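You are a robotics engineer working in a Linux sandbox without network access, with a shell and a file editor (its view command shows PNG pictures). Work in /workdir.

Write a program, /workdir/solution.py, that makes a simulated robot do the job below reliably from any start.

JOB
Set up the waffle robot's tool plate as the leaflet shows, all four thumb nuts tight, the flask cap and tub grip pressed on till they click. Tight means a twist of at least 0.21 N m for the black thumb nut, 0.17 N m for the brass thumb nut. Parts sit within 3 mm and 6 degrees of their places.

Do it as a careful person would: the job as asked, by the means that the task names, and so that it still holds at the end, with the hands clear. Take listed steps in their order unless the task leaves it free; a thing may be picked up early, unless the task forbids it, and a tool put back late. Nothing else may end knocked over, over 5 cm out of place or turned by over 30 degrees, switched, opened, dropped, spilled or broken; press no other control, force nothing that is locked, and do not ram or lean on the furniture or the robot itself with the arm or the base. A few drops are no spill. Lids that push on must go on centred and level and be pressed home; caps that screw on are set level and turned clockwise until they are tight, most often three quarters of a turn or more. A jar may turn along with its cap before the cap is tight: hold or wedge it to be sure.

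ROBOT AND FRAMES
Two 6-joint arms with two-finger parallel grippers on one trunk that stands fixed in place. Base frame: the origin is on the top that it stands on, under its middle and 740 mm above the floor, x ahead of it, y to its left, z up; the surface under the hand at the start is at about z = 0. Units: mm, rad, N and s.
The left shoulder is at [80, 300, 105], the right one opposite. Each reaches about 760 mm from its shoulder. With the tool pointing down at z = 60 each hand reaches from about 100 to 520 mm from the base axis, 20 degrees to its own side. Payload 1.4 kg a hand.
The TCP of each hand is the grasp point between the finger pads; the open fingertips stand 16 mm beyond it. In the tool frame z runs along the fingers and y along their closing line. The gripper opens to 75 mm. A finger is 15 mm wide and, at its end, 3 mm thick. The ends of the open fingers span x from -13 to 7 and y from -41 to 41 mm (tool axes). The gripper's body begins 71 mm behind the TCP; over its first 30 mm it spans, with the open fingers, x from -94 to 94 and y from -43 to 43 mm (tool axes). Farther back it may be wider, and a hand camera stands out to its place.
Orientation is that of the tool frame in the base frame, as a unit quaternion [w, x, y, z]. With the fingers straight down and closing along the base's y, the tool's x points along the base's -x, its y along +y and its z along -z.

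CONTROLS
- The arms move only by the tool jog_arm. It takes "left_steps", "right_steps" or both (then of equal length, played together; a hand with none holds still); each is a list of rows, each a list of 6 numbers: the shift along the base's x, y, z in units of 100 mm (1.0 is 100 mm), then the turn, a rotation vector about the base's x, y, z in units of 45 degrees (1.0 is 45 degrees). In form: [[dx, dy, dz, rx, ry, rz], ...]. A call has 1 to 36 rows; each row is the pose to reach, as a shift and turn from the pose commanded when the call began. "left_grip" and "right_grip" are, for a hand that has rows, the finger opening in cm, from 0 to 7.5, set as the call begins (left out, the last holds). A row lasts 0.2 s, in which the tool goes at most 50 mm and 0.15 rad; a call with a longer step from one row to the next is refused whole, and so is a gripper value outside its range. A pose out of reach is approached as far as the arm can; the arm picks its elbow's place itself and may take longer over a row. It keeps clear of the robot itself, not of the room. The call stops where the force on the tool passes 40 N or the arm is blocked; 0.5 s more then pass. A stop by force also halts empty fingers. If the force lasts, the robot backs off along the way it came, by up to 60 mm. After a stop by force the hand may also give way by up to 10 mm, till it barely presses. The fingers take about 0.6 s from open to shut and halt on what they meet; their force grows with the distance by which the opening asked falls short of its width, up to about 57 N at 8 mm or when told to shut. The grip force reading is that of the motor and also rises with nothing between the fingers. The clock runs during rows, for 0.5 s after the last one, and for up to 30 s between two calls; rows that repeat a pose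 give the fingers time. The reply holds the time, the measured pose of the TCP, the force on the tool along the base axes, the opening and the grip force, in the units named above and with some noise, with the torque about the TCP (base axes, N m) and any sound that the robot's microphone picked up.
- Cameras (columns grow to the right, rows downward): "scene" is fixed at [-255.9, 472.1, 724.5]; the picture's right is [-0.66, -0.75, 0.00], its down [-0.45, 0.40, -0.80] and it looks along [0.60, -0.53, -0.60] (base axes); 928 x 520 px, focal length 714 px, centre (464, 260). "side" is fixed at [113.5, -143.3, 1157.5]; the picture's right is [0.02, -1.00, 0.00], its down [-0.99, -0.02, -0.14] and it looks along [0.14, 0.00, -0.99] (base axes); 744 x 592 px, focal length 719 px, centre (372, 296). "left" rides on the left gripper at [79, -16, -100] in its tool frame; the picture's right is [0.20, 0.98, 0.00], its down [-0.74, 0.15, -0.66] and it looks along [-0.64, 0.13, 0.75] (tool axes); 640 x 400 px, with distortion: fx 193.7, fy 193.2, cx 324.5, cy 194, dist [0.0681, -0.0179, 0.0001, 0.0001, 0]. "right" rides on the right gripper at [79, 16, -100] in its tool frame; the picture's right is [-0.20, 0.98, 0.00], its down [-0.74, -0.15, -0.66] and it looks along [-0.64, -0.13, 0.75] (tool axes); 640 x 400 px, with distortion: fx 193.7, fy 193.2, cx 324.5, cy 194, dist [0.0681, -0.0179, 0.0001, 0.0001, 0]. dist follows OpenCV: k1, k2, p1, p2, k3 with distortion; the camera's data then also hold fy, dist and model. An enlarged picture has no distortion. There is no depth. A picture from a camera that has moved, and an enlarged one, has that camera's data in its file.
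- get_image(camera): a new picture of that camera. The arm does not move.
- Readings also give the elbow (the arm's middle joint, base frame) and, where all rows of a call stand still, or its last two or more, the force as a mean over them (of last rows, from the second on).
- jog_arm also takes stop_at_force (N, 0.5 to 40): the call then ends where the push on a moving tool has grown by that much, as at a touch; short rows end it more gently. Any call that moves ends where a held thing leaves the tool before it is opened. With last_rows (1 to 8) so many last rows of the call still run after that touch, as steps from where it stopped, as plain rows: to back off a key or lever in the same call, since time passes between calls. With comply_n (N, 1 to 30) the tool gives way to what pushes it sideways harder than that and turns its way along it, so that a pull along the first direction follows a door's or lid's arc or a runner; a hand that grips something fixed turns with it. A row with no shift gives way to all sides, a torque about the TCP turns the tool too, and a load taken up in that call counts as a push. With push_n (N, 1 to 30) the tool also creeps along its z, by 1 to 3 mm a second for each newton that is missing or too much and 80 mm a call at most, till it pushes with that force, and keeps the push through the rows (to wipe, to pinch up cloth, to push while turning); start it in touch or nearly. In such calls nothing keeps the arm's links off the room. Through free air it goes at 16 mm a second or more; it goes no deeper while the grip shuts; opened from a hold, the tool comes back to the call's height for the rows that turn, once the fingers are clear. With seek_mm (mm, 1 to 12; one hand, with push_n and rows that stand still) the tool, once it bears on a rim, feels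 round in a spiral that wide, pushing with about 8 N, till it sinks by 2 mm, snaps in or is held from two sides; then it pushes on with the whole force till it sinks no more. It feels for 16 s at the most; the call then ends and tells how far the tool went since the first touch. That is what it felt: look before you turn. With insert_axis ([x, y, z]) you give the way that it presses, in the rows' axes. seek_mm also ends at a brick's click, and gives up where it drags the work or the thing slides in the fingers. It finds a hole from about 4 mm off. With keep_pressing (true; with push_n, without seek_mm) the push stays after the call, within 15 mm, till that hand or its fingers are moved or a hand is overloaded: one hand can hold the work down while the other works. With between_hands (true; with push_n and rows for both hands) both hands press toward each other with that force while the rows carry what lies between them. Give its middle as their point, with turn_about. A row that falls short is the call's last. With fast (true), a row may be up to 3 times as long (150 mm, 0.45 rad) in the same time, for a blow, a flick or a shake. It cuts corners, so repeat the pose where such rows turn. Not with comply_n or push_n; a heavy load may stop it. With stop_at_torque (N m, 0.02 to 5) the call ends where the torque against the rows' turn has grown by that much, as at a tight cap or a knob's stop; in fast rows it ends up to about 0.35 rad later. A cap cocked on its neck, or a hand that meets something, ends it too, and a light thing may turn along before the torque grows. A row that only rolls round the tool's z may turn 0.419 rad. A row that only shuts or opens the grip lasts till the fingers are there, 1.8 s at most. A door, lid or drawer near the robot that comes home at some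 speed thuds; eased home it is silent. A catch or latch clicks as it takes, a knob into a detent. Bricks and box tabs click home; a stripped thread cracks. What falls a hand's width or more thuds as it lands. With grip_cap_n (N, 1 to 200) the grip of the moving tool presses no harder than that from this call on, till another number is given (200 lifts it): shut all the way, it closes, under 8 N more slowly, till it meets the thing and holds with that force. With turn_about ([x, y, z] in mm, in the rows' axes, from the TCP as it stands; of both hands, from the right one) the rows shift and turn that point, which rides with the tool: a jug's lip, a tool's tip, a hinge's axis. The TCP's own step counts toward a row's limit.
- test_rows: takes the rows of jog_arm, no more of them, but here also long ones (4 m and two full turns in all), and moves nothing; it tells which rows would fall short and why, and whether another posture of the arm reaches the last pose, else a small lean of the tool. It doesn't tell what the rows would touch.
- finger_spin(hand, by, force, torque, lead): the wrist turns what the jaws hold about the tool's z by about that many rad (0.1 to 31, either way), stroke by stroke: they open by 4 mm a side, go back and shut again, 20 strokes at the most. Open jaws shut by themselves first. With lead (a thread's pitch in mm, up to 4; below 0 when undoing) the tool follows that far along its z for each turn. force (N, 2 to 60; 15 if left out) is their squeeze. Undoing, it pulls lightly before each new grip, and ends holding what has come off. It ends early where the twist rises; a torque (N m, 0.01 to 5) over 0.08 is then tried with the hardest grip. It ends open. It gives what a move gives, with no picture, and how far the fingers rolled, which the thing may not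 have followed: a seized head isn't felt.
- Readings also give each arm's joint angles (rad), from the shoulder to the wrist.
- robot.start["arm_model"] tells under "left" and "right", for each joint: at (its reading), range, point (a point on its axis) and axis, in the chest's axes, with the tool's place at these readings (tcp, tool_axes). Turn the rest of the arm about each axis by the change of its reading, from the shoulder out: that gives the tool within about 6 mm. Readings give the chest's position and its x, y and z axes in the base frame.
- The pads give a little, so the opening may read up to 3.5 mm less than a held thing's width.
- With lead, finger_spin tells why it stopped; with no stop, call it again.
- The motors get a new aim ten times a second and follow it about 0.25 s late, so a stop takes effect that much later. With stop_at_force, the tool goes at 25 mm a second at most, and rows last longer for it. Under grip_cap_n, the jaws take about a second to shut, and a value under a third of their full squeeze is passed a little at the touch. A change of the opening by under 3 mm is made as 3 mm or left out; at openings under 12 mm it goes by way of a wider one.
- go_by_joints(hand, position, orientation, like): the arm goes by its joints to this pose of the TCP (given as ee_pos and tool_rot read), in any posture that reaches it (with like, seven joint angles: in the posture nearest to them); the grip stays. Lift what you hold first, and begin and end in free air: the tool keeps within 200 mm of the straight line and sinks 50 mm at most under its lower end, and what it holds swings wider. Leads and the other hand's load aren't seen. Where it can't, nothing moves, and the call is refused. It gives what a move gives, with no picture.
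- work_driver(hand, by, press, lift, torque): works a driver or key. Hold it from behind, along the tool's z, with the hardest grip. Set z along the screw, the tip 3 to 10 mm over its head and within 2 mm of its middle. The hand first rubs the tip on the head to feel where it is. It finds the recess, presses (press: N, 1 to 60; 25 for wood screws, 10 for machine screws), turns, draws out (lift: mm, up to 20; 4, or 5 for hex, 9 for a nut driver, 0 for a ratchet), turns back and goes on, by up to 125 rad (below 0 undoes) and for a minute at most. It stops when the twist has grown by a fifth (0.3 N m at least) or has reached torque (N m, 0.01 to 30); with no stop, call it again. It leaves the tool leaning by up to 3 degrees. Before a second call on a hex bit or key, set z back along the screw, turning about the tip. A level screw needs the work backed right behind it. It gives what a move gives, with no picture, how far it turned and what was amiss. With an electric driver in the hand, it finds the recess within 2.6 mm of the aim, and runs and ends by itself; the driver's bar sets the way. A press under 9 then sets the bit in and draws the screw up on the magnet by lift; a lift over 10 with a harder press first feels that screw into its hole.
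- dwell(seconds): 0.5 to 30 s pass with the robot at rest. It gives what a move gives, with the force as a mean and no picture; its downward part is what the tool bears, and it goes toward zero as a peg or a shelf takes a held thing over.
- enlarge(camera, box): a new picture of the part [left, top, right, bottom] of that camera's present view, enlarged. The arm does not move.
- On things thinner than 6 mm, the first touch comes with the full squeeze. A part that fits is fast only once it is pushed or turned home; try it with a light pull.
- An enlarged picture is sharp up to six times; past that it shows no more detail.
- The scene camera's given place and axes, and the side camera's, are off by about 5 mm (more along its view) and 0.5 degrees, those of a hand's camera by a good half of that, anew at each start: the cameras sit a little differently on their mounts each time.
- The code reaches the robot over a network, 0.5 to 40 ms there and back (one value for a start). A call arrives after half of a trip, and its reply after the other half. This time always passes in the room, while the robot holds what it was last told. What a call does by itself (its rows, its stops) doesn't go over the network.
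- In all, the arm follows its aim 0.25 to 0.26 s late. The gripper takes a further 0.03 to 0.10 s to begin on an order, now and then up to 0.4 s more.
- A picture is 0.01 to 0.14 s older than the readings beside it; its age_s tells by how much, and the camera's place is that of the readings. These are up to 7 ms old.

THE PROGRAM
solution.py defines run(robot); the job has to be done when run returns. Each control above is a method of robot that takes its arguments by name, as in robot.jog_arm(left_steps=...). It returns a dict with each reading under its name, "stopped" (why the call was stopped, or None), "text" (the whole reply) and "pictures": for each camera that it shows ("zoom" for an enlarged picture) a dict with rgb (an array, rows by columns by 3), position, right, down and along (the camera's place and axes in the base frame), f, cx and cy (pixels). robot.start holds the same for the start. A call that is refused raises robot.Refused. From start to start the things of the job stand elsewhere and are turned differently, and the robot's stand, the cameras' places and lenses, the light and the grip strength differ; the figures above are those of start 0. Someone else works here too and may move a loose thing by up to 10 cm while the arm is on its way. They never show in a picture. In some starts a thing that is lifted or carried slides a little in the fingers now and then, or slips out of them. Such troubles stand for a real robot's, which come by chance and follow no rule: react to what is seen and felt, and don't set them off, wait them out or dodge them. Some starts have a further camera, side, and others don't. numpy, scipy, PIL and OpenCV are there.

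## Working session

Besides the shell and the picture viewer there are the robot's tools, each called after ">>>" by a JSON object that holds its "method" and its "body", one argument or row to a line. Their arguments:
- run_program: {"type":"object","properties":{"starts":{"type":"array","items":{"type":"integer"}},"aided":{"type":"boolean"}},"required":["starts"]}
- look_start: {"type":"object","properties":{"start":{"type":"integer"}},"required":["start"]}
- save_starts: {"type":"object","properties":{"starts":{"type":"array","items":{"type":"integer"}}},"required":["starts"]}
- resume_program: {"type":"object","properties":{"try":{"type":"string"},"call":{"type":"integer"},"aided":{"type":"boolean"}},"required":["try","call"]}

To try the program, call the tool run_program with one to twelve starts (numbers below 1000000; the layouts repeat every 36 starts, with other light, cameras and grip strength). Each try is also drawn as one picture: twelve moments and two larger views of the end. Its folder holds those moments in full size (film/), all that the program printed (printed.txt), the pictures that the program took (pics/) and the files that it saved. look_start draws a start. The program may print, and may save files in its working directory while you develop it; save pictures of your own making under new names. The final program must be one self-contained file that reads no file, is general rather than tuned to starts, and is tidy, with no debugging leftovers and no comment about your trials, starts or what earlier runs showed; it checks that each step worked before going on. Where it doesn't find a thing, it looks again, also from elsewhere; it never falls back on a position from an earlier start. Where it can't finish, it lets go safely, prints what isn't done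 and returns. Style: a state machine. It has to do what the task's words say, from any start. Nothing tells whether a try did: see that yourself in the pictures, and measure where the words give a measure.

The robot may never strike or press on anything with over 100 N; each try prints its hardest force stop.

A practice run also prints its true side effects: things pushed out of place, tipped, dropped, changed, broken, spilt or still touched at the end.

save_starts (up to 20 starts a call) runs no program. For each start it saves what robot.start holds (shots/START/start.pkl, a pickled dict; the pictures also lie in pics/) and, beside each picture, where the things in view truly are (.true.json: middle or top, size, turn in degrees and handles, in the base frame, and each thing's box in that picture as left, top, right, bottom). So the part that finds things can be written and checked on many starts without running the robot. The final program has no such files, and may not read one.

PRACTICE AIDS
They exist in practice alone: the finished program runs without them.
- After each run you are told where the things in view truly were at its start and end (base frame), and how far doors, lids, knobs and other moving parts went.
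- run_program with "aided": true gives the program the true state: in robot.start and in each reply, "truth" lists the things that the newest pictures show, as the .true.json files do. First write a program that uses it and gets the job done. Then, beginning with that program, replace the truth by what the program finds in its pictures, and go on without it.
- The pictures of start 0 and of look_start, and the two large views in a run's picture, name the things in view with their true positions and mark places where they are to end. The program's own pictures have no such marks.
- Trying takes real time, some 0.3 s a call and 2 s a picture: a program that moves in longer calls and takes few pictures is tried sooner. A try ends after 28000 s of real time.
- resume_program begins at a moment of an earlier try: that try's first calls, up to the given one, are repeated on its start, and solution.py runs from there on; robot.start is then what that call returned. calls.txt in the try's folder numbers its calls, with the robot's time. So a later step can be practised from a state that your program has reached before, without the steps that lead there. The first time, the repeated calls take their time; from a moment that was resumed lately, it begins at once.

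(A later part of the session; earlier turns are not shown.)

```bash
cd /workdir; cat src/f_world.py
```

```text
from e_parts import *

# ------------------------------------------------------------------------------------- world
# The filter's state holds, for each arm, the errors named below, for each fixed camera a twist,
# and for each body a twist about its origin, in the axes of the table or of the hand holding it.

OFFSET, SLOP, FLEX, PLAY, BASE, TIP, MOUNT = (slice(6 * i, 6 * i + 6) for i in range(7))
SLOP_SIZE = np.array([0.13, 0.05, 0.06, 0.08, 0.1, 0.1]) * DEG
SLOP_TRAVEL = np.array([2, 15, 15, 10, 3, 3]) * DEG
ARM_ERRORS = np.r_[np.full(6, 2.5 * DEG), SLOP_SIZE, np.array([0, 0.05, 0.07, 0.15, 0.15, 0]) * DEG,
                   np.array([0, 0, 0, 0.15, 0.15, 0.1]) * DEG, 6, 6, 6, 0.4 * DEG, 0.4 * DEG, 0,
                   0.5, 0.3, 0.7, np.full(3, 0.1 * DEG), 3, 2.5, 3.5, np.full(3, 0.25 * DEG)]
CAMERA_ERRORS = np.r_[6, 6, 6, np.full(3, 0.6 * DEG)]


def spread(across, up, tilt, yaw):
    """Standard deviations of a twist, from mm and degrees."""
    return np.array([across, across, up, tilt * DEG, tilt * DEG, yaw * DEG])


@dataclass(eq=False)
class Body:
    kind: Kind
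    slot: slice
    local: np.ndarray = None  # its pose on the table or in the hand; None while it is not found
    hand: str = None
    width: float = 0.0  # of the place where it is held
    misses: int = 0  # pictures in a row that should have shown it and did not
    loose: bool = False  # it may have moved since it was last seen
    merit: float = 0.0  # how convincing its best sighting was
    sure: bool = False  # a second picture has borne it out
    fitted: bool = False
    lead: np.ndarray = None  # where to look for it when it has gone missing


class World:
    """What is known of the bodies' poses and of the robot's errors."""

    def __init__(self, fixed_cameras, joints):
        sizes = [ARM_ERRORS] * 2 + [CAMERA_ERRORS] * len(fixed_cameras)
        ends = np.cumsum([len(size) for size in sizes]).tolist()
        self.slots = {name: slice(start, end)
                      for name, start, end in zip([*SIDES, *fixed_cameras], [0] + ends, ends)}
        kinds = [kind for kind in KINDS.values() for _ in range(kind.count)]
        self.bodies = [Body(kind, slice(ends[-1] + 6 * i, ends[-1] + 6 * i + 6))
                       for i, kind in enumerate(kinds)]
        self.fingers = {hand: Body(OPEN_FINGERS, slice(-6, None), np.eye(4), hand) for hand in SIDES}
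        self.errors = np.zeros(ends[-1])
        self.cov = np.diag(np.r_[np.concatenate(sizes), np.zeros(6 * len(kinds) + 6)] ** 2)
        self.joints = dict(joints)

    def named(self, name):
        return [body for body in self.bodies if body.kind.name == name]

    def found(self):
        return [body for body in self.bodies if body.local is not None]

    def missing(self):
        return [body for body in self.bodies if body.local is None]

    def loose_parts(self):
        return [body for body in self.bodies if not body.kind.fixed and not body.fitted]

    def floor(self, point):
        """The height of the plate or the table at a point."""
        plate = self.named('plate')[0].local
        return PLATE_TOP * (plate is not None and (abs(apply(inv(plate), point)[:2]) < (175, 100)).all())

    def settled(self, kind, pose):
        """The nearest pose in which a part lies on the table or on the plate."""
        ups = [(rest @ twin)[2, :3] for rest in kind.rests for twin in kind.symmetries]
        up = pose[:3, :3] @ max(ups, key=lambda each: each @ pose[2, :3])
        middle = apply(pose, kind.shape.middle)
        level = about(middle, np.r_[0, 0, 0, np.cross(up, Z)]) @ pose
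        return shift(z=self.floor(middle) - lowest(kind.shape, level)) @ level

    def follow(self, hand, joints):
        """Takes new joint readings; the slop of a joint that has moved is partly forgotten."""
        kept = np.exp(-abs(joints - self.joints[hand]) / SLOP_TRAVEL)
        index = np.arange(len(self.cov))[self.slots[hand]][SLOP]
        self.errors[index] *= kept
        self.cov[index] *= kept[:, None]
        self.cov[:, index] *= kept
        self.cov[index, index] += (1 - kept ** 2) * SLOP_SIZE ** 2
        self.joints[hand] = joints

    def joint_errors(self, hand, joints):
        errors = self.errors[self.slots[hand]]
        torques = gravity_torques(link_frames(hand, joints + errors[OFFSET]))
        loads = np.array([np.ones(6), np.ones(6), torques, np.tanh(torques / 0.05)])
        return (errors[:24].reshape(4, 6) * loads).sum(0), loads

    def base(self, hand):
        return about(shoulder(hand), self.errors[self.slots[hand]][BASE])

    def tip(self, hand):
        return nudged(np.eye(4), self.errors[self.slots[hand]][TIP])

    def mount(self, hand):
        return nudged(camera_mount(hand), self.errors[self.slots[hand]][MOUNT])

    def links(self, hand, joints=None):
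        """The true frames of an arm's links and tool."""
        joints = self.joints[hand] if joints is None else joints
        frames = self.base(hand) @ link_frames(hand, joints + self.joint_errors(hand, joints)[0])
        frames[-1] = frames[-1] @ self.tip(hand)
        return frames

    def tool(self, hand, joints=None):
        return self.links(hand, joints)[-1]

    def solve(self, hand, poses):
        """The joint readings for true tool poses, roughly, and their distance from the limits."""
        offsets = self.errors[self.slots[hand]][OFFSET]
        return solve_joints(hand, inv(self.base(hand)) @ poses @ inv(self.tip(hand)), offsets)

    def readings_for(self, hand, pose):
        """The joint readings at which the tool truly has this pose."""
        joints = self.solve(hand, pose)[0]
        offsets = self.errors[self.slots[hand]][OFFSET]
        return joints + offsets - self.joint_errors(hand, joints)[0]

    def _tool_rows(self, hand, joints, point):
        """How the state moves a point that rides with the tool."""
        frames = self.links(hand, joints)
        axes = np.einsum('jab,jb->ja', frames[:6, :3, :3], JOINT_AXES)
        by_joint = np.c_[np.cross(axes, point - frames[:6, :3, 3]), axes].T
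        rows = np.zeros((6, len(self.cov)))
        own = rows[:, self.slots[hand]]
        own[:, :24] = np.hstack([by_joint * load for load in self.joint_errors(hand, joints)[1]])
        own[:, BASE] = lever(point - shoulder(hand))
        own[:, TIP] = lever(point - frames[-1, :3, 3]) @ both(frames[-1])
        return frames[-1], rows

    def _camera_rows(self, view, point):
        if view.camera not in SIDES:
            pose = nudged(view.given, self.errors[self.slots[view.camera]])
            rows = np.zeros((6, len(self.cov)))
            rows[:, self.slots[view.camera]] = lever(point - pose[:3, 3])
            return pose, rows
        tool, rows = self._tool_rows(view.camera, view.joints, point)
        pose = tool @ self.mount(view.camera)
        rows[:, self.slots[view.camera]][:, MOUNT] = lever(point - pose[:3, 3]) @ both(tool)
        return pose, rows

    def _body_rows(self, body, point):
        tool, rows = np.eye(4), np.zeros((6, len(self.cov)))
        if body.hand:
            tool, rows = self._tool_rows(body.hand, self.joints[body.hand], point)
        rows[:, body.slot] = lever(point - apply(tool, body.local[:3, 3])) @ both(tool)
        return rows

    def pose(self, body):
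        return self.tool(body.hand) @ body.local if body.hand else body.local

    def aim(self, view):
        """Gives a view the best estimate of its camera's pose."""
        view.pose = self._camera_rows(view, np.zeros(3))[0]

    def table_doubt(self, view, point):
        """How uncertain the table's height and slope at a point are, as a camera sees them."""
        rows = self._camera_rows(view, point)[1] * np.array([0, 0, 1, 1, 1, 0])[:, None]
        return rows @ self.cov @ rows.T

    def _define(self, body, local, rows, deviations):
        """Gives a body a new pose that depends on the state as the rows say."""
        shared = rows @ self.cov
        own = shared @ rows.T + body.kind.doubt(local, deviations)
        self.cov[body.slot], self.cov[:, body.slot] = shared, shared.T
        self.cov[body.slot, body.slot] = own
        body.local, body.misses, body.loose = local, 0, True

    def put(self, body, pose, deviations, beside=None):
        """Sets a body on the table, or relative to another body."""
        rows = self._body_rows(beside, pose[:3, 3]) if beside else np.zeros((6, len(self.cov)))
        body.hand = None
        self._define(body, pose, rows, deviations)

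    def take(self, body, hand, pose, deviations):
        """Makes a body, which is at this pose, ride with a hand."""
        tool, tool_rows = self._tool_rows(hand, self.joints[hand], pose[:3, 3])
        rows = both(tool).T @ (self._body_rows(body, pose[:3, 3]) - tool_rows)
        body.hand = hand
        self._define(body, inv(tool) @ pose, rows, deviations)

    def loosen(self, body, deviations):
        self.cov[body.slot, body.slot] += body.kind.doubt(body.local, deviations)
        body.loose = True

    def jostle(self, point):
        """Allows for a touch having shifted the parts round a point in their seats."""
        for body in self.found():
            if body.fitted and body.kind.play and norm(body.local[:2, 3] - point[:2]) < 65:
                shifts = spread(0.4, 0.05, 0.2, 0.5) * body.kind.play
                self.cov[body.slot, body.slot] += body.kind.doubt(body.local, shifts)

    def forget(self, body):
        body.lead = apply(self.pose(body), body.kind.shape.middle)
        body.local, body.hand, body.fitted = None, None, False

    def _correct(self, change):
        self.errors += change[:len(self.errors)]
        for body in self.found():
            body.local = nudged(body.local, change[body.slot])

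    def _sight_rows(self, view, body):
        """A body's pose, and how the state moves its middle relative to a camera."""
        pose = self.pose(body)
        middle = apply(pose, body.kind.shape.middle)
        view.pose, camera_rows = self._camera_rows(view, middle)
        return pose, middle, self._body_rows(body, middle) - camera_rows

    def _absorb(self, view, body, fit, gate):
        """Updates the state with a fit, unless the surprise is beyond the gate."""
        shape, (pose, middle, rows) = body.kind.shape, self._sight_rows(view, body)
        seen = inv(view.pose) @ fit.motion @ pose @ shift(*shape.middle)
        sight = middle - view.eye
        bias = np.diag(np.r_[np.full(3, 0.08), np.full(3, 0.12 / shape.radius)] ** 2)
        bias[:3, :3] += np.outer(sight, sight) * (0.15 / shape.radius) ** 2
        bias *= 1 + 3 / view.scale_at(middle) ** 2
        damping = np.linalg.inv(np.eye(6) + fit.information @ bias)
        information, pull = damping @ fit.information, damping @ fit.pull
        total = np.zeros(len(self.cov))
        for attempt in range(3):
            gap = twist_between(pose @ shift(*shape.middle), view.pose @ seen) + rows @ total
            wanted = pull + information @ gap
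            shared = self.cov @ rows.T
            expected = rows @ shared
            gain = np.linalg.inv(np.eye(6) + information @ expected)
            if attempt == 0:
                answer = gain @ wanted
                rest = gap - expected @ answer
                self.surprise = answer @ expected @ answer + rest @ information @ rest + 2 * rest @ pull
                if self.surprise > gate:
                    return False
            change = shared @ gain @ wanted - total
            self._correct(change)
            total += change
            pose, middle, rows = self._sight_rows(view, body)
            if abs(change[:len(self.errors)]).max() < 0.5:
                break
        self.cov -= shared @ gain @ information @ shared.T
        self.cov = (self.cov + self.cov.T) / 2
        body.misses, body.loose = 0, False
        return True

    def shown_edges(self, view, body):
        others = [(other.kind.shape, self.pose(other)) for other in self.found() if other is not body]
        return visible_edges(view, body.kind.shape, self.pose(body), others)

    def _register(self, view, body, edges):
        """The common motion of the edges of bodies at rest. A surprising one means slop in the arm."""
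        _, middle, rows = self._sight_rows(view, body)
        cov = rows @ self.cov @ rows.T
        broad = cov + np.diag(spread(1.2, 0.8, 0.2, 0.2) ** 2)
        fit = refine(view, edges, middle, broad, search(view, edges, middle, broad), (1.5, 1.0))
        twist = twist_between(shift(*middle), fit.motion @ shift(*middle))
        cov += np.diag(spread(0.2, 0.3, 0.2, 0.2) ** 2)
        surprise = twist @ np.linalg.solve(np.eye(6) + fit.information @ cov, fit.information @ twist)
        if view.camera in SIDES and fit.support > 0.7 and surprise > 12:
            index = np.arange(len(self.cov))[self.slots[view.camera]][SLOP]
            self.cov[index, index] += (2.5 * SLOP_SIZE) ** 2
        return fit.motion if fit.support > 0.6 else None

    def observe(self, view):
        """Refines everything with a picture. Tells how well it showed each body in it."""
        self.aim(view)
        edges = {body: self.shown_edges(view, body) for body in self.found() if body.kind.core}
        in_view = sorted((body for body in edges if len(edges[body]) >= 20),
                         key=lambda body: (body.loose, body.hand is not None, -len(edges[body])))
        first = {body: self.pose(body) for body in in_view}
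        settled = [body for body in in_view if not body.loose and not body.hand]
        together = self._register(view, settled[0], np.vstack([edges[body] for body in settled])) \
            if settled else None
        supports = {}
        for body in in_view:
            now = moved(edges[body], self.pose(body) @ inv(first[body]))
            supports[body] = self._measure(view, body, now, together if body in settled else None)
            if supports[body] >= body.kind.support:
                together = None
        return supports

    def measure(self, view, body, motion=None):
        """Refines everything with one body, which may be known to be seen after a motion."""
        edges = self.shown_edges(view, body)
        return self._measure(view, body, edges, motion) if len(edges) >= 20 else 0.0

    def observe_fingers(self, view):
        """Learns how a camera sits on its hand from the open fingers' outline."""
        body = self.fingers[view.camera]
        pose = self._sight_rows(view, body)[0]
        edges = moved(body.kind.shape.creases[:, :6], pose)
        support = self._measure(view, body, edges[view.shows(edges[:, :3])], None)
        return support >= body.kind.support

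    def _jolt(self, body):
        """The covariance of a sudden move: a slide between the fingers, or a push."""
        if body.hand:
            arm = lever(body.local[:3, 3] - 8 * Z)
            return arm @ body.kind.doubt(body.local, np.r_[3.5, 0.8, 3.5, 2 * DEG, 8 * DEG, 2 * DEG]) @ arm.T
        lying = lowest(body.kind.shape, body.local) < self.floor(body.local[:3, 3]) + 1.5
        return body.kind.doubt(body.local, spread(3, 0.5, 0.5, 4) if lying else spread(2.5, 2, 2.5, 4))

    def _measure(self, view, body, edges, motion):
        """Fits one body. If it is not where it should be, looks whether it has moved a little."""
        (pose, middle, rows), kind = self._sight_rows(view, body), body.kind
        cov = rows @ self.cov @ rows.T + kind.doubt(pose, spread(0.2, 0.2, 0.1, 0.1))
        if motion is None:
            start = search(view, edges, middle, cov)
        else:
            start = twist_between(shift(*middle), motion @ shift(*middle))
        fit = refine(view, edges, middle, cov, start)
        steady = kind.fixed or len(edges) < 40
        clear = steady or fit.support > kind.support + 0.35
        if clear and fit.support >= kind.support and self._absorb(view, body, fit, 30):
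            return fit.support
        if not steady:
            jolt = self._jolt(body)
            cov += rows[:, body.slot] @ jolt @ rows[:, body.slot].T
            again = refine(view, edges, middle, cov, search(view, edges, middle, cov))
            if not clear and fit.support >= max(kind.support, again.support - 0.1):
                if self._absorb(view, body, fit, 30):
                    return fit.support
            if again.support >= max(kind.support + 0.1, fit.support - 0.02):
                self.cov[body.slot, body.slot] += jolt
                if self._absorb(view, body, again, 60):
                    return again.support
        whole = len(kind.shape.edges(apply(inv(pose), view.eye))[0])
        body.misses += len(edges) > 0.6 * whole and view.scale_at(middle) > 0.7
        return min(fit.support, kind.support - 0.01)
```

```bash
cd /workdir; cat src/g_finder.py
```

```text
from f_world import *

# ------------------------------------------------------------------------------------ finder

CELL = 2.0
AREA_X, AREA_Y = np.arange(-20, 740, CELL), np.arange(-900, 900, CELL)
AREA = grid(AREA_X, AREA_Y, [0]).reshape(len(AREA_X), len(AREA_Y), 3).astype(np.float32)


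def ramp(values, low, high):
    return np.clip((values - low) / (high - low), 0, 1)


def colour_maps(view):
    """How much each pixel has each of the parts' colours, judged against the table's brown."""
    small = cv2.resize(view.smooth(1.2), None, fx=0.5, fy=0.5, interpolation=cv2.INTER_AREA)
    logs = np.log(small + 4)
    tones = np.dstack([logs[..., 1], logs[..., 0] - logs[..., 1], logs[..., 1] - logs[..., 2]])
    spots = AREA[20:300:4, ::4].reshape(-1, 3)
    samples = view.lookup(tones, view.project(spots[view.shows(spots)])[0])
    brown = samples[(samples[:, 0] > 3.7) & (abs(samples[:, 1:] - 0.35) < 0.27).all(1)]
    if len(brown) < 30:
        return None
    light, warm, yellow = np.moveaxis(tones - np.median(brown, 0), -1, 0)
    red = ramp(warm, 0.15, 0.4) * ramp(warm - yellow, 0.3, 0.6)
    blue = ramp(yellow + warm, -0.75, -1.0) * ramp(light, -1.6, -1.3)
    neutral = ramp(warm + yellow, -0.2, -0.38) * (1 - blue) * ramp(yellow, 0.05, -0.05)
    dark = ramp(light, -0.6, -1.0) * (1 - blue) * ramp(yellow, 0.8, 0.5)
    black = np.maximum(dark, neutral * ramp(light, 0.0, -0.3))
    return {'red': red, 'blue': blue, 'black': black * (1 - red), 'corded': np.maximum(black, red),
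            'grey': np.maximum(neutral, dark) * (1 - red), 'white': neutral * ramp(light, -0.5, -0.2),
            'brown': ramp(abs(warm) + abs(yellow), 0.4, 0.25) * ramp(light, -1.2, -0.9),
            'green': ramp(warm, -0.4, -0.7) * ramp(yellow, -0.2, 0.0),
            'yellow': ramp(yellow, 0.25, 0.6) * ramp(warm, -0.5, -0.3) * ramp(warm, 0.6, 0.4)}


def explained(world, view):
    """Where the picture shows the robot or a body that is already known."""
    mask = view.blocked.copy()
    things = [(shape, view.pose @ place) for shape, place in view.screens]
    things += [(body.kind.shape, world.pose(body)) for body in world.found()]
    for shape, pose in things:
        for corners in shape.solids[1 if shape is KINDS['plate'].shape else 0:]:
            view.fill(mask, apply(pose, corners))
    return cv2.dilate(mask, np.ones((5, 5), np.uint8))


def table_map(view, image, height):
    """An image as it lies on the level plane at a height; 0.5 where it tells nothing."""
    axes = view.pose[:3, :3].T
    ratio = image.shape[1] / view.size[0]
    lens = np.array([[view.focal, 0, view.centre[0]], [0, view.focal, view.centre[1]], [0, 0, 1]])
    plane = np.c_[CELL * Y, CELL * X, np.array([AREA_X[0], AREA_Y[0], height]) - view.eye]
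    homography = np.diag([ratio, ratio, 1]) @ lens @ axes @ plane
    flat = cv2.warpPerspective(image, homography, AREA.shape[1::-1], borderValue=0.5,
                               flags=cv2.INTER_LINEAR | cv2.WARP_INVERSE_MAP)
    depth = homography[2] @ np.array([0, 0, 1]) + np.add.outer(
        homography[2, 1] * np.arange(len(AREA_X)), homography[2, 0] * np.arange(len(AREA_Y)))
    return np.where(depth > 20, flat, np.float32(0.5))


def spot(view, paint, kind, rest):
    """Poses at which a patch of the kind's colour has the outline of its core, with scores."""
    width, length, bottom, top = kind.core
    middle = apply(rest, (0, 0, (bottom + top) / 2))
    width, length, height = abs(rest[:3, :3]) @ (width, length, top - bottom)
    patch = np.minimum(*(table_map(view, paint, middle[2] + side * (height / 2 - 1))
                         for side in (1, -1)))
    is_round = not kind.folds and abs(rest[2, 2]) > 0.9
    corner = width / 2 - 2.5 if is_round else 2.0
    spacing = (width + length) / 12
    inner = rounded_outline(width - 5, length - 5, corner, spacing)[0]
    outer = rounded_outline(width + 8, length + 8, corner + 6.5, spacing)[0]
    probes = np.r_[inner, inner[::2] / 2, outer]
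    inside = len(probes) - len(outer)
    weights = np.r_[np.full(inside, 0.5 / inside), np.full(len(outer), -0.5 / len(outer))]
    window = max(1, int(min(width, length) / CELL * 0.6))
    margin = int(np.hypot(width, length) / 2 / CELL) + 5
    stride = 3 if width > 200 else 1
    dense = cv2.blur(patch, (window, window)) > 0.68
    dense &= cv2.blur(patch, (2 * margin, 2 * margin)) < 0.93
    cells = np.argwhere(dense[::stride, ::stride]) * stride
    if not len(cells):
        return []
    patch = np.pad(patch, margin, constant_values=0.5)
    index = (cells + margin) @ (patch.shape[1], 1)
    quarters = 2 if abs(width - length) > 3 else 1
    yaws = [0.0] if is_round else np.pi / 2 * quarters * midpoints(int(quarters * margin / 1.6))
    scores = np.array([patch.ravel()[index[:, None] + (apply(turn(Z, yaw), probes)[:, :2] / CELL)
                       .round().astype(int) @ (patch.shape[1], 1)] @ weights + 0.5 for yaw in yaws])
    best, found = scores.max(0), []
    while len(found) < 4 + kind.count and best.max() > 0.7:
        i = best.argmax()
        place = shift(*AREA[tuple(cells[i])]) @ turn(Z, yaws[scores[:, i].argmax()])
        alike = 4 if not kind.folds else kind.folds if abs(rest[2, 2]) > 0.9 else 1
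        for quarter in range(0, max(4 // alike, 1), quarters):
            found_pose = place @ turn(Z, quarter * np.pi / 2) @ shift(-middle[0], -middle[1]) @ rest
            yield best[i], found_pose
        found.append(i)
        best[norm(cells - cells[i]) * CELL < min(max(width, length) / 2, 40)] = 0


@dataclass
class Sighting:
    kind: Kind
    seen: np.ndarray  # its pose in the camera's frame
    support: float
    patch: float
    shown: float  # the share of its edges that lie in the open

    @property
    def merit(self):
        return self.support + self.patch + 0.3 * self.shown + 2 * (0.25 - self.kind.support)


def try_pose(world, view, kind, pose, deviations, patch=0.85):
    """Fits a kind of part near a pose."""
    others = [(body.kind.shape, world.pose(body)) for body in world.found()]
    cov = kind.doubt(pose, deviations) + world.table_doubt(view, pose[:3, 3])
    for _ in range(2):
        edges = visible_edges(view, kind.shape, pose, others)
        if len(edges) < 20:
            return None
        middle = apply(pose, kind.shape.middle)
        fit = refine(view, edges, middle, cov, search(view, edges, middle, cov), (2.0, 1.4, 1.0))
        pose, cov = fit.motion @ pose, cov / 25
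        if fit.support < kind.support - 0.1:
            return None
    shown = len(edges) / len(kind.shape.edges(apply(inv(pose), view.eye))[0])
    return Sighting(kind, inv(view.pose) @ pose, fit.support, patch, shown)


def reversed_pose(world, view, body):
    """A part's pose turned end for end, if a picture shows its marks better that way."""
    kind, pose = body.kind, body.local
    turned = pose @ about(kind.shape.middle, np.r_[0, 0, 0, np.pi * Y])
    body.local = None
    fits = [try_pose(world, view, kind, each, spread(0.7, 0.3, 0.3, 1)) for each in (pose, turned)]
    body.local = pose
    return turned if all(fits) and fits[1].support > fits[0].support + 0.03 else None


def on_table(view, brown, kind, pose):
    """Whether the table's brown, or what is known to stand on it, surrounds a part."""
    width, length = kind.core[:2]
    ring = apply(pose, kind.shape.middle * (1, 1, 0)) * (1, 1, 0) + rounded_outline(
        *[np.hypot(width, length) + 30] * 2, np.hypot(width, length) / 2 + 15, 8)[0]
    pixels = view.project(ring)[0]
    return np.where(view.within(pixels), view.lookup(brown, pixels), 0.5).mean() > 0.5


def sightings(world, view, kinds):
    """What a picture shows of these kinds of part, the most convincing first."""
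    colours = colour_maps(view)
    if colours is None:
        return []
    known = cv2.resize(explained(world, view), colours['red'].shape[::-1],
                       interpolation=cv2.INTER_NEAREST)
    brown = np.where(known, 0.6, colours['brown'])
    for plate in world.named('plate'):
        if plate.local is not None:
            top = np.zeros_like(view.blocked)
            view.fill(top, apply(plate.local, plate.kind.shape.solids[0]))
            brown = np.maximum(brown, cv2.resize(top, brown.shape[::-1]))
    found = []
    for kind in kinds:
        paint = np.where(known, 0.5, colours[kind.colour]).astype(np.float32)
        size = spread(12, 0.3, 0.1, 3) if kind.name == 'plate' else spread(2, 0.3, 0.3, 5)
        found += [try_pose(world, view, kind, pose, size, patch) for rest in kind.rests[:2]
                  for patch, pose in spot(view, paint, kind, rest) if on_table(view, brown, kind, pose)]
    return sorted(filter(None, found), key=lambda sighting: -sighting.merit)


def overlapping(world, kind, pose):
    """The known bodies whose room a part at this pose would take up."""
    width, length, bottom, top = kind.core
    across = np.linspace(-0.4, 0.4, 5)
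    points = apply(pose, grid(across * width, across * length, [(bottom + top) / 2]))
    points[:, 2] = lowest(kind.shape, pose) + 3
    backs = {body: inv(world.pose(body)) for body in world.found()}
    return [body for body, back in backs.items() if body.kind.shape.hides(
        apply(back, points), apply(back, pose[:3, 3] + 5000 * Z), 0).mean() > 0.18]


def enter(world, view, sighting):
    """Adds a sighted part to the world if the filter can square it with the picture."""
    kind, pose = sighting.kind, view.pose @ sighting.seen
    body = next(body for body in world.missing() if body.kind is kind)
    height = 0.1 if kind.core else 4
    world.put(body, world.settled(kind, pose), spread(30, height, height / 2, 5))
    body.merit, body.sure = sighting.merit, False
    if world.measure(view, body, pose @ inv(body.local)) < kind.support:
        body.local = None
    return body


def find_plate_and_leaflet(world, view):
    (plate,), (leaflet,) = world.named('plate'), world.named('leaflet')
    if plate.local is None:
        for sighting in sightings(world, view, [plate.kind]):
            if plate.local is None and sighting.support > 0.8 and sighting.shown > 0.35:
                enter(world, view, sighting).sure = True
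    if plate.local is not None and leaflet.local is None:
        sighting = try_pose(world, view, leaflet.kind, plate.local @ shift(-25, 262), spread(30, 1, 0.2, 4))
        if sighting and sighting.support > 0.85 and sighting.shown > 0.28:
            enter(world, view, sighting).sure = True


def scan(world, view, bar):
    """Refines the known bodies with a picture, adds new ones and replaces mistaken ones."""
    world.observe(view)
    for body in world.found():
        if body.misses >= 2 and not body.hand and not body.fitted:
            world.forget(body)
    judged = []
    for _ in range(3):
        count = len(world.missing())
        find_plate_and_leaflet(world, view)
        doubtful = {body: body.local for body in world.found() if not body.sure and body not in judged}
        for body in doubtful:
            body.local = None
        kinds = {body.kind: None for body in world.missing() if body.kind.name not in ('plate', 'leaflet')}
        found = sightings(world, view, kinds)
        for body, pose in doubtful.items():
            body.local = pose
        for sighting in found:
            if sighting.merit > bar and sighting.shown > 0.7:
                judged += judge(world, view, sighting, judged)
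        if len(world.missing()) >= count:
            break


def judge(world, view, sighting, judged):
    """Lets a sighting bear out a body, replace doubtful ones or add one. Tells which it is now."""
    kind = sighting.kind
    pose = world.settled(kind, view.pose @ sighting.seen)
    rivals = overlapping(world, kind, pose)
    for body in rivals:
        if body.kind is kind and body not in judged and kind.mismatch(pose, body.local)[1] < 15 * DEG:
            body.merit, body.sure = max(body.merit, sighting.merit), body.sure or sighting.shown > 0.9
            return [body]
    if any(body.sure or body in judged or body.merit > sighting.merit + 0.1 for body in rivals):
        return []
    others = [body for body in world.named(kind.name) if body.local is not None and body not in rivals]
    if len(others) == kind.count:
        weakest = min(others, key=lambda body: body.merit + 9 * (body.sure or body in judged))
        if weakest.sure or weakest in judged or weakest.merit > sighting.merit:
            return []
        rivals.append(weakest)
    for body in rivals:
        body.local = None
    body = enter(world, view, sighting)
    return [body] if body.local is not None else []
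```

```bash
cd /workdir; cat src/h_planner.py src/i_rig.py
```

```text
from g_finder import *

# ----------------------------------------------------------------------------------- planner

FINGER_PROFILE = np.array([(15.8, -6, 2.7), (0, -20, 5.5), (-12, -30, 7.6), (-24, -40, 12.5),
                           (-33, -50, 16), (-54, -60, 25)])  # z, back edge, thickness


def finger_points():
    """Points on a finger whose pad is at y = 0."""
    levels = np.r_[np.arange(15.8, -13, -4.0), np.arange(-18, -55, -6.0)]
    back, thick = (np.interp(-levels, -FINGER_PROFILE[:, 0], FINGER_PROFILE[:, i]) for i in (1, 2))
    points = [(x, y, z) for z, rear, out in zip(levels, back, thick)
              for x, y in ((6, 0), (6, out), (-4, out), ((rear - 4) / 2, out), (rear, out / 2), (rear, 0))]
    return np.array(points + [(1, 0, 15.8), (1, 2.7, 15.8)])


FINGER_POINTS = finger_points()
BODY_POINTS = np.vstack([
    grid(np.linspace(-93, 8, 7), np.linspace(-48, 48, 7), [-62]),
    grid([-93], np.linspace(-42, 42, 7), [-49]), grid([-72], np.linspace(-42, 42, 7), [-44]),
    grid([25, 45, 65], [-20, 0, 20], [-100]), grid([76, 92], np.linspace(-32, 32, 5), [-95]),
    grid([104], np.linspace(-32, 32, 5), [-115]),
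    [(-44 + r * np.cos(a), r * np.sin(a), z) for a in np.arange(16) * np.pi / 8
     for r, z in ((45, -100), (95, -140))]])


def fingers_at(opening):
    points = FINGER_POINTS + Y * opening / 2
    return np.r_[points, points * (1, -1, 1)]


def outline_points(shape):
    """Points on a shape that stand for it when its way is checked."""
    return np.vstack([shape.creases[::4, :3], shape.flanks[::2, :3], shape.wires[::2, :3], *shape.solids])


class Terrain:
    """The height of everything on the table, widened by a narrow and by a broad margin."""
    CORNER, SIZE = np.array([-400.0, -1000.0]), (1300, 2000)

    def __init__(self, things, room=True):
        heights = np.zeros(self.SIZE, np.float32)
        if room:
            heights[int(770 - self.CORNER[0]):] = 600
            for x, y, radius, height in ((0, 0, 58, 75), (-25, 0, 45, 600), (60, 300, 52, 190),
                                         (60, -300, 52, 190)):
                cv2.circle(heights, self._cells(np.array([x, y]))[::-1].tolist(), radius, height, -1)
            for side in (1, -1):
                (x0, y0), (x1, y1) = self._cells(np.array([(15, 300 * side - 105), (105, 300 * side + 105)]))
                np.maximum(heights[x0:x1, y0:y1], 14, out=heights[x0:x1, y0:y1])
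        for shape, pose in things:
            for corners, planes in zip(shape.solids, shape.planes):
                self._add(heights, apply(pose, corners), planes @ inv(pose))
        self.bare = heights
        self.narrow, self.broad = (
            cv2.dilate(heights, cv2.getStructuringElement(cv2.MORPH_ELLIPSE, (size, size)))
            for size in (5, 19))

    def _cells(self, points):
        cells = (points[..., :2] + (0.5 - self.CORNER).astype(np.float32)).astype(np.int32)
        return np.clip(cells, 0, np.array(self.SIZE, np.int32) - 1)

    def _add(self, heights, corners, planes):
        cells = self._cells(corners)
        low, high = cells.min(0), cells.max(0) + 1
        inside = np.zeros(high - low, np.uint8)
        cv2.fillConvexPoly(inside, cv2.convexHull(cells[:, ::-1] - low[::-1]), 1)
        x, y = (np.arange(a, b) + offset for a, b, offset in zip(low, high, self.CORNER))
        top = np.full(inside.shape, corners[:, 2].max())
        for a, b, c, d in planes[planes[:, 2] > 0.3]:
            top = np.minimum(top, -(a * x[:, None] + b * y + d) / c)
        patch = heights[low[0]:high[0], low[1]:high[1]]
        np.maximum(patch, top * inside, out=patch, casting='unsafe')

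    def under(self, heights, poses, points):
        """Points that ride with each of the poses: their own heights and those beneath them."""
        placed = (np.c_[points, np.ones(len(points))].astype(np.float32)
                  @ np.swapaxes(poses[..., :3, :], -1, -2).astype(np.float32))
        cells = self._cells(placed)
        return placed[..., 2], heights[cells[..., 0], cells[..., 1]]

    def gap(self, heights, poses, points):
        return np.subtract(*self.under(heights, poses, points)).min(-1)

    def admits(self, tools, openings):
        """Whether the hand can come straight down to these poses."""
        free = self.gap(self.broad, tools, BODY_POINTS) > 4
        for opening in np.unique(openings):
            chosen = free & (openings == opening)
            free[chosen] = self.gap(self.narrow, tools[chosen], fingers_at(opening)) > 1.1
        return free


def tallest(bodies):
    return max((np.vstack(body.kind.shape.solids)[:, 2].max() for body in bodies), default=0.0)


def terrain_of(world, but=()):
    return Terrain([(body.kind.shape, body.local) for body in world.found()
                    if not body.hand and body not in but])


@dataclass
class Move:
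    """One pick and the placing that follows it."""
    hand: str
    grasp: np.ndarray  # the tool's pose in the part's frame
    centre: np.ndarray
    width: float
    twin: np.ndarray  # the symmetry by which the part is taken
    skew: float  # by how much the fingers meet it askew
    target: np.ndarray  # where the part is set down; for a final move, the symmetry at its goal
    final: bool


def skewed(tools, centres, skew):
    """Tool poses turned about upright axes through the centres (columns)."""
    turned = turn(Z, skew) @ tools
    turned[..., 3:] += centres - turn(Z, skew) @ centres
    return turned


def approach_opening(width, skew=0.0):
    return np.minimum(width + 14 + 50 * abs(skew), OPEN)


def release_opening(width):
    return width + 5


class Grasps:
    """All the ways to hold one kind of part."""

    def __init__(self, kind):
        self.kind, rows = kind, []
        for pinch, side, angle, less in itertools.product(kind.pinches, (1, -1), range(0, 360, 10),
                                                          (0, 2, 4)):
            closing = pinch.axis * side
            along = rot(closing * angle * DEG) @ (Y if closing[2] else -Z)
            origin = pinch.centre + along * (pinch.depth - less - FINGER_PROFILE[0, 0])
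            if side > 0 or kind.folds == 1:
                rows.append((frame(np.c_[np.cross(closing, along), closing, along], origin),
                             (*pinch.centre, 1), pinch.width, pinch.cost + 0.3 * less))
        self.tools, self.centres, self.widths, self.costs = map(np.array, zip(*rows))
        self._clear = {}

    def clear_of_part(self, pose):
        """Which grasps come from above and past the part itself, as it lies at a pose."""
        up = pose[2, :3]
        key = tuple(np.round(up * 4) + 0.0)
        if key not in self._clear:
            level = frame(pose[:3, :3], (0, 0, 100))
            tools, terrain = level @ self.tools, Terrain([(self.kind.shape, level)], room=False)
            clear = (tools[:, 2, 2] < -np.cos(62 * DEG)) & (abs(tools[:, 2, 1]) < 0.25)
            for openings in (approach_opening(self.widths), self.widths + 8):
                clear[clear] = terrain.admits(tools[clear], openings[clear])
            self._clear[key] = clear
        return self._clear[key]

    def rate(self, world, terrain, poses, rise, openings, spare=1.5 * DEG, skew=0.0):
        """What it costs each hand to use each grasp at each pose: [pose, hand, grasp]."""
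        costs = np.full((len(poses), 2, len(self.tools)), np.inf)
        at, grasp = np.nonzero([self.clear_of_part(pose) for pose in poses])
        tools = skewed(poses[at] @ self.tools[grasp], poses[at] @ self.centres[grasp, :, None], skew)
        tilt = np.arccos(np.clip(-tools[:, 2, 2], -1, 1))
        own = self.costs[grasp] + 2.5 * tilt ** 2 + 0.3 * tilt
        spares = np.array([np.minimum(*(world.solve(hand, shift(z=height) @ tools)[1]
                                        for height in (0, rise))) for hand in SIDES])
        inner = np.array([norm(tools[:, :2, 3] - shoulder(hand)[:2]) for hand in SIDES])
        usable = spares > spare
        tried = usable.any(0)
        tried[tried] = terrain.admits(tools[tried], openings[grasp[tried]])
        for i in range(2):
            good = usable[i] & tried
            strain = 2 * np.exp(-spares[i, good] / (4 * DEG)) + 3 * ramp(inner[i, good], 190, 110)
            costs[at[good], i, grasp[good]] = own[good] + strain
        return costs


def stopovers(world, kind, rests, terrain, count):
    """Free places on the table or the plate where a part can be set down and taken anew."""
    random = np.random.default_rng(0)
    points = outline_points(kind.shape)
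    for rest in rests:
        draws = random.uniform((130, -480, -np.pi), (480, 480, np.pi), (12 * count, 3))
        draws[::2, 1] /= 3
        draws = draws[abs(draws[:, 1] - world.named('plate')[0].local[1, 3]) < 520]
        middle = apply(rest, kind.shape.middle)
        poses = np.array([shift(x, y) @ turn(Z, yaw) @ shift(*-middle[:2]) @ rest for x, y, yaw in draws])
        floor = terrain.under(terrain.bare, poses, points)[1].min(1)
        ceiling = terrain.under(terrain.broad, poses, points)[1].max(1)
        poses[:, 2, 3] += floor
        yield from poses[(ceiling - floor < 1) & ((floor < 1) | (abs(floor - PLATE_TOP) < 1))][:count]


REGRASP_COST = 5.0


def plan_move(world, body, step, goal, grasps, count=120):
    """The first move of the cheapest way to bring a body to its goal, or None."""
    kind, terrain = body.kind, terrain_of(world, but=[body])
    twins, skew = kind.symmetries, 0.0
    picks = grasps.rate(world, terrain, body.local @ twins, 10, approach_opening(grasps.widths))
    if not np.isfinite(picks).any():
        around = terrain_of(world)
        for skew in np.array([10, -10, 20, -20, 30, -30, 40, -40]) * DEG:
            picks = grasps.rate(world, around, body.local @ twins, 5,
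                                approach_opening(grasps.widths, skew), 0.5 * DEG, skew)
            if np.isfinite(picks).any():
                break
    ends = grasps.rate(world, terrain, goal @ twins, step.travel + 8, release_opening(grasps.widths),
                       3 * DEG)
    tilt = np.arccos(np.clip(-grasps.tools[:, 2, 2], -1, 1))
    ends += (30 if step.clicks else 6) * tilt ** 2
    targets, placings = twins, ends
    if not np.isfinite(picks).any() or not np.isfinite(ends).any():
        return None
    if skew or (picks.min(0) + ends.min(0)).min() > picks.min() + ends.min() + REGRASP_COST:
        up = body.local[2, :3] @ twins[:, :3, :3]
        way = next((i for i, rest in enumerate(kind.rests) if (up @ rest[2, :3]).max() > 0.8), 0)
        rests = [rest for i, rest in enumerate(kind.rests) if i == way or rest[2, 2] > (0.9, -0.5)[way > 0]]
        stops = np.array(list(stopovers(world, kind, rests, terrain, count if kind.folds else count // 8)))
        turned = (stops[:, None] @ twins).reshape(-1, 4, 4)
        stays = grasps.rate(world, terrain, turned, 15, approach_opening(grasps.widths), 4 * DEG)
        targets = np.r_[targets, turned]
        for _ in range(3):
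            onward = (stays + placings.min(0)).reshape(len(stops), -1).min(1) + REGRASP_COST
            onward += 0.05 * stops[:, 2, 3]
            placings = np.r_[ends, stays + np.repeat(onward, len(twins))[:, None, None]]
        if skew:
            placings[:len(twins)] = np.inf
    totals = picks + placings.min(0)
    if not np.isfinite(totals).any():
        return None
    twin, hand, grasp = np.unravel_index(totals.argmin(), totals.shape)
    target = placings[:, hand, grasp].argmin()
    return Move(list(SIDES)[hand], grasps.tools[grasp], grasps.centres[grasp], grasps.widths[grasp],
                twins[twin], skew, targets[target], target < len(twins))


def plan_stroke(world, body, seat):
    """The hand, and the tool's poses on a nut, for the longest clockwise stroke on it."""
    pinch = body.kind.pinches[0]
    grasp = shift(z=pinch.centre[2] - pinch.depth + FINGER_PROFILE[0, 0] + 0.5) @ FINGERS_DOWN
    grasps = np.array([turn(Z, -angle * DEG) @ grasp for angle in range(0, 720, 5)])
    tools = shift(*seat) @ grasps
    free = terrain_of(world, but=[body]).admits(tools, np.full(len(tools), pinch.width + 12))
    strokes = []
    for hand in SIDES:
        good = free & (np.minimum(*(world.solve(hand, shift(z=z) @ tools)[1] for z in (0, 25))) > 5 * DEG)
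        for fits, run in itertools.groupby(range(len(tools)), good.__getitem__):
            strokes.append((hand, grasps[list(run) if fits else []]))
    return max(strokes, key=lambda stroke: len(stroke[1]))


def raised(world, hand, tools, heights):
    """Tool poses lifted by each of the heights and leant outward as far as the arm needs it.

    Gives the poses, their joint readings and whether they are in reach, as [pose, height].
    """
    outward = unit((tools[:, :3, 3] - shoulder(hand)) * (1, 1, 0))
    leans = np.cross(outward, Z)[:, None] * (np.arange(0, 70, 2) * DEG)[:, None]
    turns = Rotation.from_rotvec(leans.reshape(-1, 3)).as_matrix().reshape(len(tools), 1, -1, 3, 3)
    poses = np.tile(tools[:, None, None], (1, len(heights), turns.shape[2], 1, 1))
    poses[..., :3, :3] = turns @ poses[..., :3, :3]
    poses[..., 2, 3] += np.array(heights)[:, None]
    joints, spare = world.solve(hand, poses)
    good = spare >= np.clip(world.solve(hand, tools)[1], 0, 1.5 * DEG)[:, None, None] - 1e-6
    first = (*np.indices(good.shape[:2]), np.where(good.any(2), good.argmax(2), spare.argmax(2)))
    return poses[first], joints[first], good.any(2)


def plan_lookouts(world, point, count):
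    """Hands and joint readings from which their cameras see a point from different sides."""
    postures = [(hand, posture(hand, (yaw, *arm, pitch, *wrist))) for hand, yaw, arm, pitch, wrist in itertools.product(
        SIDES, range(-80, 91, 10), ((-25, 12), (-10, 5), (5, -5), (20, -20), (35, -42)), (-6, -25),
        ((0, 0), (20, -90), (-20, 90)))]
    tools = np.array([tool_pose(hand, joints) for hand, joints in postures])
    cameras = tools @ np.array([camera_mount(hand) for hand, _ in postures])
    seen = np.einsum('nab,na->nb', cameras[:, :3, :3], point - cameras[:, :3, 3])
    costs = 250 * norm(unit(seen) - unit(np.array([0, -0.2, 1]))) + abs(norm(seen) - 260)
    terrain = terrain_of(world)
    costs[terrain.gap(np.maximum(terrain.broad, 100), tools, np.r_[BODY_POINTS, fingers_at(OPEN)]) < 30] = np.inf
    for _ in range(count):
        best = costs.argmin()
        yield postures[best]
        costs += 250 * ramp(norm(cameras[:, :3, 3] - cameras[best, :3, 3]), 170, 40)


def plan_way(world, hand, goal, opening, floor=0.0):
    """Joint readings that take the hand and its load over everything to the goal readings."""
    start = world.joints[hand]
    line = np.linspace(start, goal, int(max(abs(goal - start) * (30, 30, 25, 20, 20, 11))) + 2)
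    tools = np.array([world.tool(hand, joints) for joints in line])
    loads = [apply(body.local, outline_points(body.kind.shape)) for body in world.found() if body.hand == hand]
    points = np.vstack([BODY_POINTS, fingers_at(opening)[::3], *loads])
    poses, joints, in_reach = raised(world, hand, tools, np.arange(0, 330, 10))
    joints += (line - world.solve(hand, tools)[0])[:, None]
    terrain = terrain_of(world)
    floor = max(floor, PLATE_TOP, min(tallest(world.missing()), 140))
    blocked = terrain.gap(np.maximum(terrain.broad, floor), poses, points) < 14
    levels = np.arange(blocked.shape[1])
    needs = np.minimum((blocked * (levels + 1)).max(1), (in_reach * levels).max(1))
    index = np.arange(len(line))
    chosen = (needs - np.maximum(abs(index[:, None] - index) - 1, 0)).max(1)
    chosen = np.minimum(chosen, (in_reach * levels).max(1))
    return np.r_[joints[0, :chosen[0]], joints[index, chosen], joints[-1, :chosen[-1]][::-1]]
from h_planner import *

# --------------------------------------------------------------------------------------- rig

ROW_UNITS = np.repeat([100.0, np.pi / 4], 3)
DEAD_BANDS = np.array([0.05, 0.12, 0.1, 0.15, 0.19, 0.26]) * DEG
PARK = (-60, -8, -18, -8, 0, 0)


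class Slipped(Exception):
    """The load has left the fingers."""


class Blocked(Exception):
    """A move through what should be free air was stopped."""


def distorted(picture, rays):
    """The pixels of a camera at which rays (x / z and y / z) arrive."""
    k1, k2 = picture.get('dist', (0, 0))[:2]
    square = np.minimum((rays ** 2).sum(-1, keepdims=True), 3.5)
    return rays * (1 + k1 * square + k2 * square ** 2) * picture['f'] + (picture['cx'], picture['cy'])


class Servo:
    """Leads an arm's commands so that its soft, sticky joints end at the readings asked for.

    Each joint trails its command by a sag and, along its way, by a dead band. Both are learnt.
    """

    def __init__(self, hand, pose):
        self.hand, self.command, self.ways = hand, pose, np.zeros(6)
        self.trails = np.c_[np.zeros(6), DEAD_BANDS]
        self.cov = np.array([np.diag([0.3 * DEG, 0.4 * band]) ** 2 for band in DEAD_BANDS])

    def lead(self, start, rows):
        """The poses to command for rows of joint readings."""
        poses = []
        for before, joints in zip([start, *rows], rows):
            self.ways = np.clip(self.ways + (joints - before) / (0.06 * DEG), -1, 1)
            self.cov[:, 0, 0] += (0.012 * DEG) ** 2 + (0.3 * DEG) ** 2 * norm(joints - before)
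            poses.append(tool_pose(self.hand, joints + self.trails[:, 0] + self.trails[:, 1] * self.ways))
        return poses

    def learn(self, joints):
        """Takes in the readings at the end of a move through free air."""
        shares = np.c_[np.ones(6), self.ways]
        misses = solve_joints(self.hand, self.command)[0] - joints - (shares * self.trails).sum(1)
        shared = np.einsum('jab,jb->ja', self.cov, shares)
        gains = shared / ((shared * shares).sum(1, keepdims=True) + (0.07 * DEG) ** 2)
        self.trails += gains * misses[:, None]
        self.trails[:, 1] = np.clip(self.trails[:, 1], 0, 3 * DEAD_BANDS)
        self.cov -= gains[:, :, None] * shared[:, None]

    def restart(self, pose):
        """After a stop, the robot goes on from its measured pose."""
        self.command, self.ways = pose, np.zeros(6)
        self.cov[:, 0, 0] += (0.2 * DEG) ** 2


class Rig:
    """The robot's arms and cameras, kept in step with the world."""

    def __init__(self, robot):
        self.robot, self.reply, self.lenses = robot, robot.start, robot.start['pictures']
        self.fixed_cameras = [camera for camera in self.lenses if camera not in SIDES]
        self.servos = {hand: Servo(hand, read_pose(robot.start, hand)) for hand in SIDES}
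        self.camera_shifts = {hand: [] for hand in SIDES}
        self.world = World(self.fixed_cameras, {hand: self.readings(hand) for hand in SIDES})
        self.fingers_seen, self.parked, self.moving, self.clicks = set(), set(), None, 0

    def gap(self, hand):
        return self.reply[hand + '_finger_gap']

    def readings(self, hand):
        return solve_joints(hand, read_pose(self.reply, hand))[0]

    def load(self, hand):
        return next((body for body in self.world.found() if body.hand == hand), None)

    def note(self, reply):
        """Takes in the readings and sounds of a reply."""
        self.reply = reply
        self.clicks += 'click' in reply['text']
        for hand in SIDES:
            self.world.follow(hand, self.readings(hand))

    def play(self, hand, rows, touching=False, opening=None, **options):
        """Takes an arm through rows of joint readings. Tells whether it got to their end."""
        self.moving = hand
        self.parked.discard(hand)
        servo = self.servos[hand]
        commands = servo.lead(self.world.joints[hand], rows)
        if opening is not None:
            options[hand + '_grip'] = float(opening) / 10
            commands.insert(0, servo.command)
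        for call in np.array_split(commands, (len(commands) + 35) // 36):
            options[hand + '_steps'] = [(twist_between(servo.command, each) / ROW_UNITS).tolist()
                                        for each in call]
            self.note(self.robot.jog_arm(**options))
            servo.command, stopped, load = call[-1], self.reply['stopped'], self.load(hand)
            if stopped:
                servo.restart(read_pose(self.reply, hand))
            if load and self.gap(hand) < load.width - 6:
                raise Slipped
            if stopped:
                if not touching:
                    raise Blocked
                return False
        if not touching:
            servo.learn(self.readings(hand))
        return True

    def follow(self, hand, way, stride, sweep, **options):
        """Goes through a list of joint readings in rows of at most so many mm and rad."""
        way = np.r_[[self.world.joints[hand]], way]
        fine = np.vstack([np.linspace(start, end, int(abs(end - start).max() / 0.04) + 1, endpoint=False)
                          for start, end in zip(way, way[1:])] + [way[-1]])
        poses = [tool_pose(hand, joints) for joints in fine]
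        twists = np.array([twist_between(*pair) for pair in zip(poses, poses[1:])])
        marks = np.r_[0, np.cumsum(np.maximum(norm(twists[:, :3]) / stride, norm(twists[:, 3:]) / sweep))]
        paces = np.ones(int(marks[-1]) + 1)
        if marks[-1] > 3 and stride > 15:
            paces = np.r_[0.3, 0.6, paces[2:], 0.6, 0.35, 0.15]
        rows = np.array([np.interp(np.cumsum(paces) / paces.sum() * marks[-1], marks, joint)
                         for joint in fine.T]).T
        return self.play(hand, rows, **options)

    def trace(self, hand, poses, stride=8, sweep=0.08, **options):
        """Takes the tool through true poses that lie close together."""
        return self.follow(hand, [self.world.readings_for(hand, pose) for pose in poses], stride, sweep,
                           **options)

    def glide(self, hand, pose, stride=8, **options):
        return self.trace(hand, [pose], stride, **options)

    def settle(self, hand, pose, within):
        """Glides to a true pose and works off what the joints' friction leaves."""
        for _ in range(3):
            self.glide(hand, pose)
            error = twist_between(self.world.tool(hand), pose)
            if norm(error[:2]) < within and abs(error[2]) < 1.5 and norm(error[3:]) < 1.5 * within * DEG:
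                break

    def rise(self, hand, height, **options):
        """Takes the tool straight up, leaning it where the arm needs that."""
        heights = np.linspace(0, height, int(height / 8) + 2)[1:]
        self.trace(hand, raised(self.world, hand, self.world.tool(hand)[None], heights)[0][0], **options)

    def swing(self, hand, joints, floor=0.0):
        """Takes an arm over everything to new joint readings, with the other arm out of the way."""
        for other in SIDES:
            if other != hand:
                self.park(other)
        way = plan_way(self.world, hand, joints, self.gap(hand), floor)
        self.follow(hand, way, *((22, 0.11) if self.load(hand) else (32, 0.13)))

    def travel(self, hand, pose, above, floor=0.0):
        """Swings to a place straight over a true pose."""
        self.swing(hand, raised(self.world, hand, pose[None], [above])[1][0, 0], floor)

    def descend(self, hand, pose, above):
        """Comes straight down to a place over a true pose."""
        start = max((self.world.tool(hand) - pose)[2, 3], above)
        heights = np.linspace(start, above, int((start - above) / 10) + 2)[1:]
        self.trace(hand, raised(self.world, hand, pose[None], heights)[0][0], 14)

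    def park(self, hand):
        if hand not in self.parked:
            floor = tallest(self.world.loose_parts())
            self.follow(hand, plan_way(self.world, hand, posture(hand, PARK), self.gap(hand), floor), 36, 0.13)
            self.parked.add(hand)

    def open(self, hand, opening):
        self.play(hand, [], True, opening)

    def shut(self, hand, force):
        self.play(hand, [], True, 0, grip_cap_n=force)

    def look(self, camera, points, focal=0.0):
        """A view of some points: one enlarged picture, or several for at least this focal length."""
        lens, world = self.lenses[camera], self.world
        size = np.array(lens['rgb'].shape[1::-1])
        pose = world.tool(camera) @ world.mount(camera) if camera in SIDES else picture_pose(lens)
        local = apply(inv(pose), points)
        rays = local[local[:, 2] > 25, :2] / local[local[:, 2] > 25, 2:]
        rays = rays[(abs(distorted(lens, rays) - size / 2) < size / 2).all(1)]
        if not len(rays):
            return None
        low, high = rays.min(0), rays.max(0)
        span = size / (focal or min(6 * lens['f'], *(size / (high - low + 1e-3))))
        counts = np.ceil((high - low) / span * 1.03 if focal else np.ones(2)).astype(int)
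        whole = self.robot.get_image(camera=camera)['pictures'][camera] if counts.max() > 1 else None
        tiles = []
        for place in grid(*[np.linspace(0, 1, count) if count > 1 else [0.5] for count in counts]):
            start = low + (high - low - span) * place
            if ((rays >= start) & (rays <= start + span)).all(1).any():
                pixels = np.clip(distorted(lens, start + span * grid((0, 1), (0, 1))), 0, size)
                box = [*pixels.min(0).tolist(), *pixels.max(0).tolist()]
                tiles.append(self.robot.enlarge(camera=camera, box=box)['pictures']['zoom'])
        return self._view(camera, stitch(whole, tiles) if whole else tiles[0])

    def _view(self, camera, picture):
        view, world = View(camera, picture), self.world
        if camera in SIDES:
            tool, shifts = view.given @ inv(camera_mount(camera)), self.camera_shifts[camera]
            shifts.append(read_pose(self.reply, camera)[:3, 3] - tool[:3, 3])
            view.joints = solve_joints(camera, shift(*np.median(shifts, 0)) @ tool)[0]
            world.follow(camera, view.joints)
            if camera not in self.fingers_seen and self.gap(camera) > OPEN - 1 and world.observe_fingers(view):
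                self.fingers_seen.add(camera)
            back, half = inv(world.mount(camera)), self.gap(camera) / 2
            view.screens = [(PALM, back), *[(FINGERS[side], back @ shift(y=side * half)) for side in FINGERS]]
        world.aim(view)
        block_robot(view, {hand: world.links(hand) for hand in SIDES})
        return view
```

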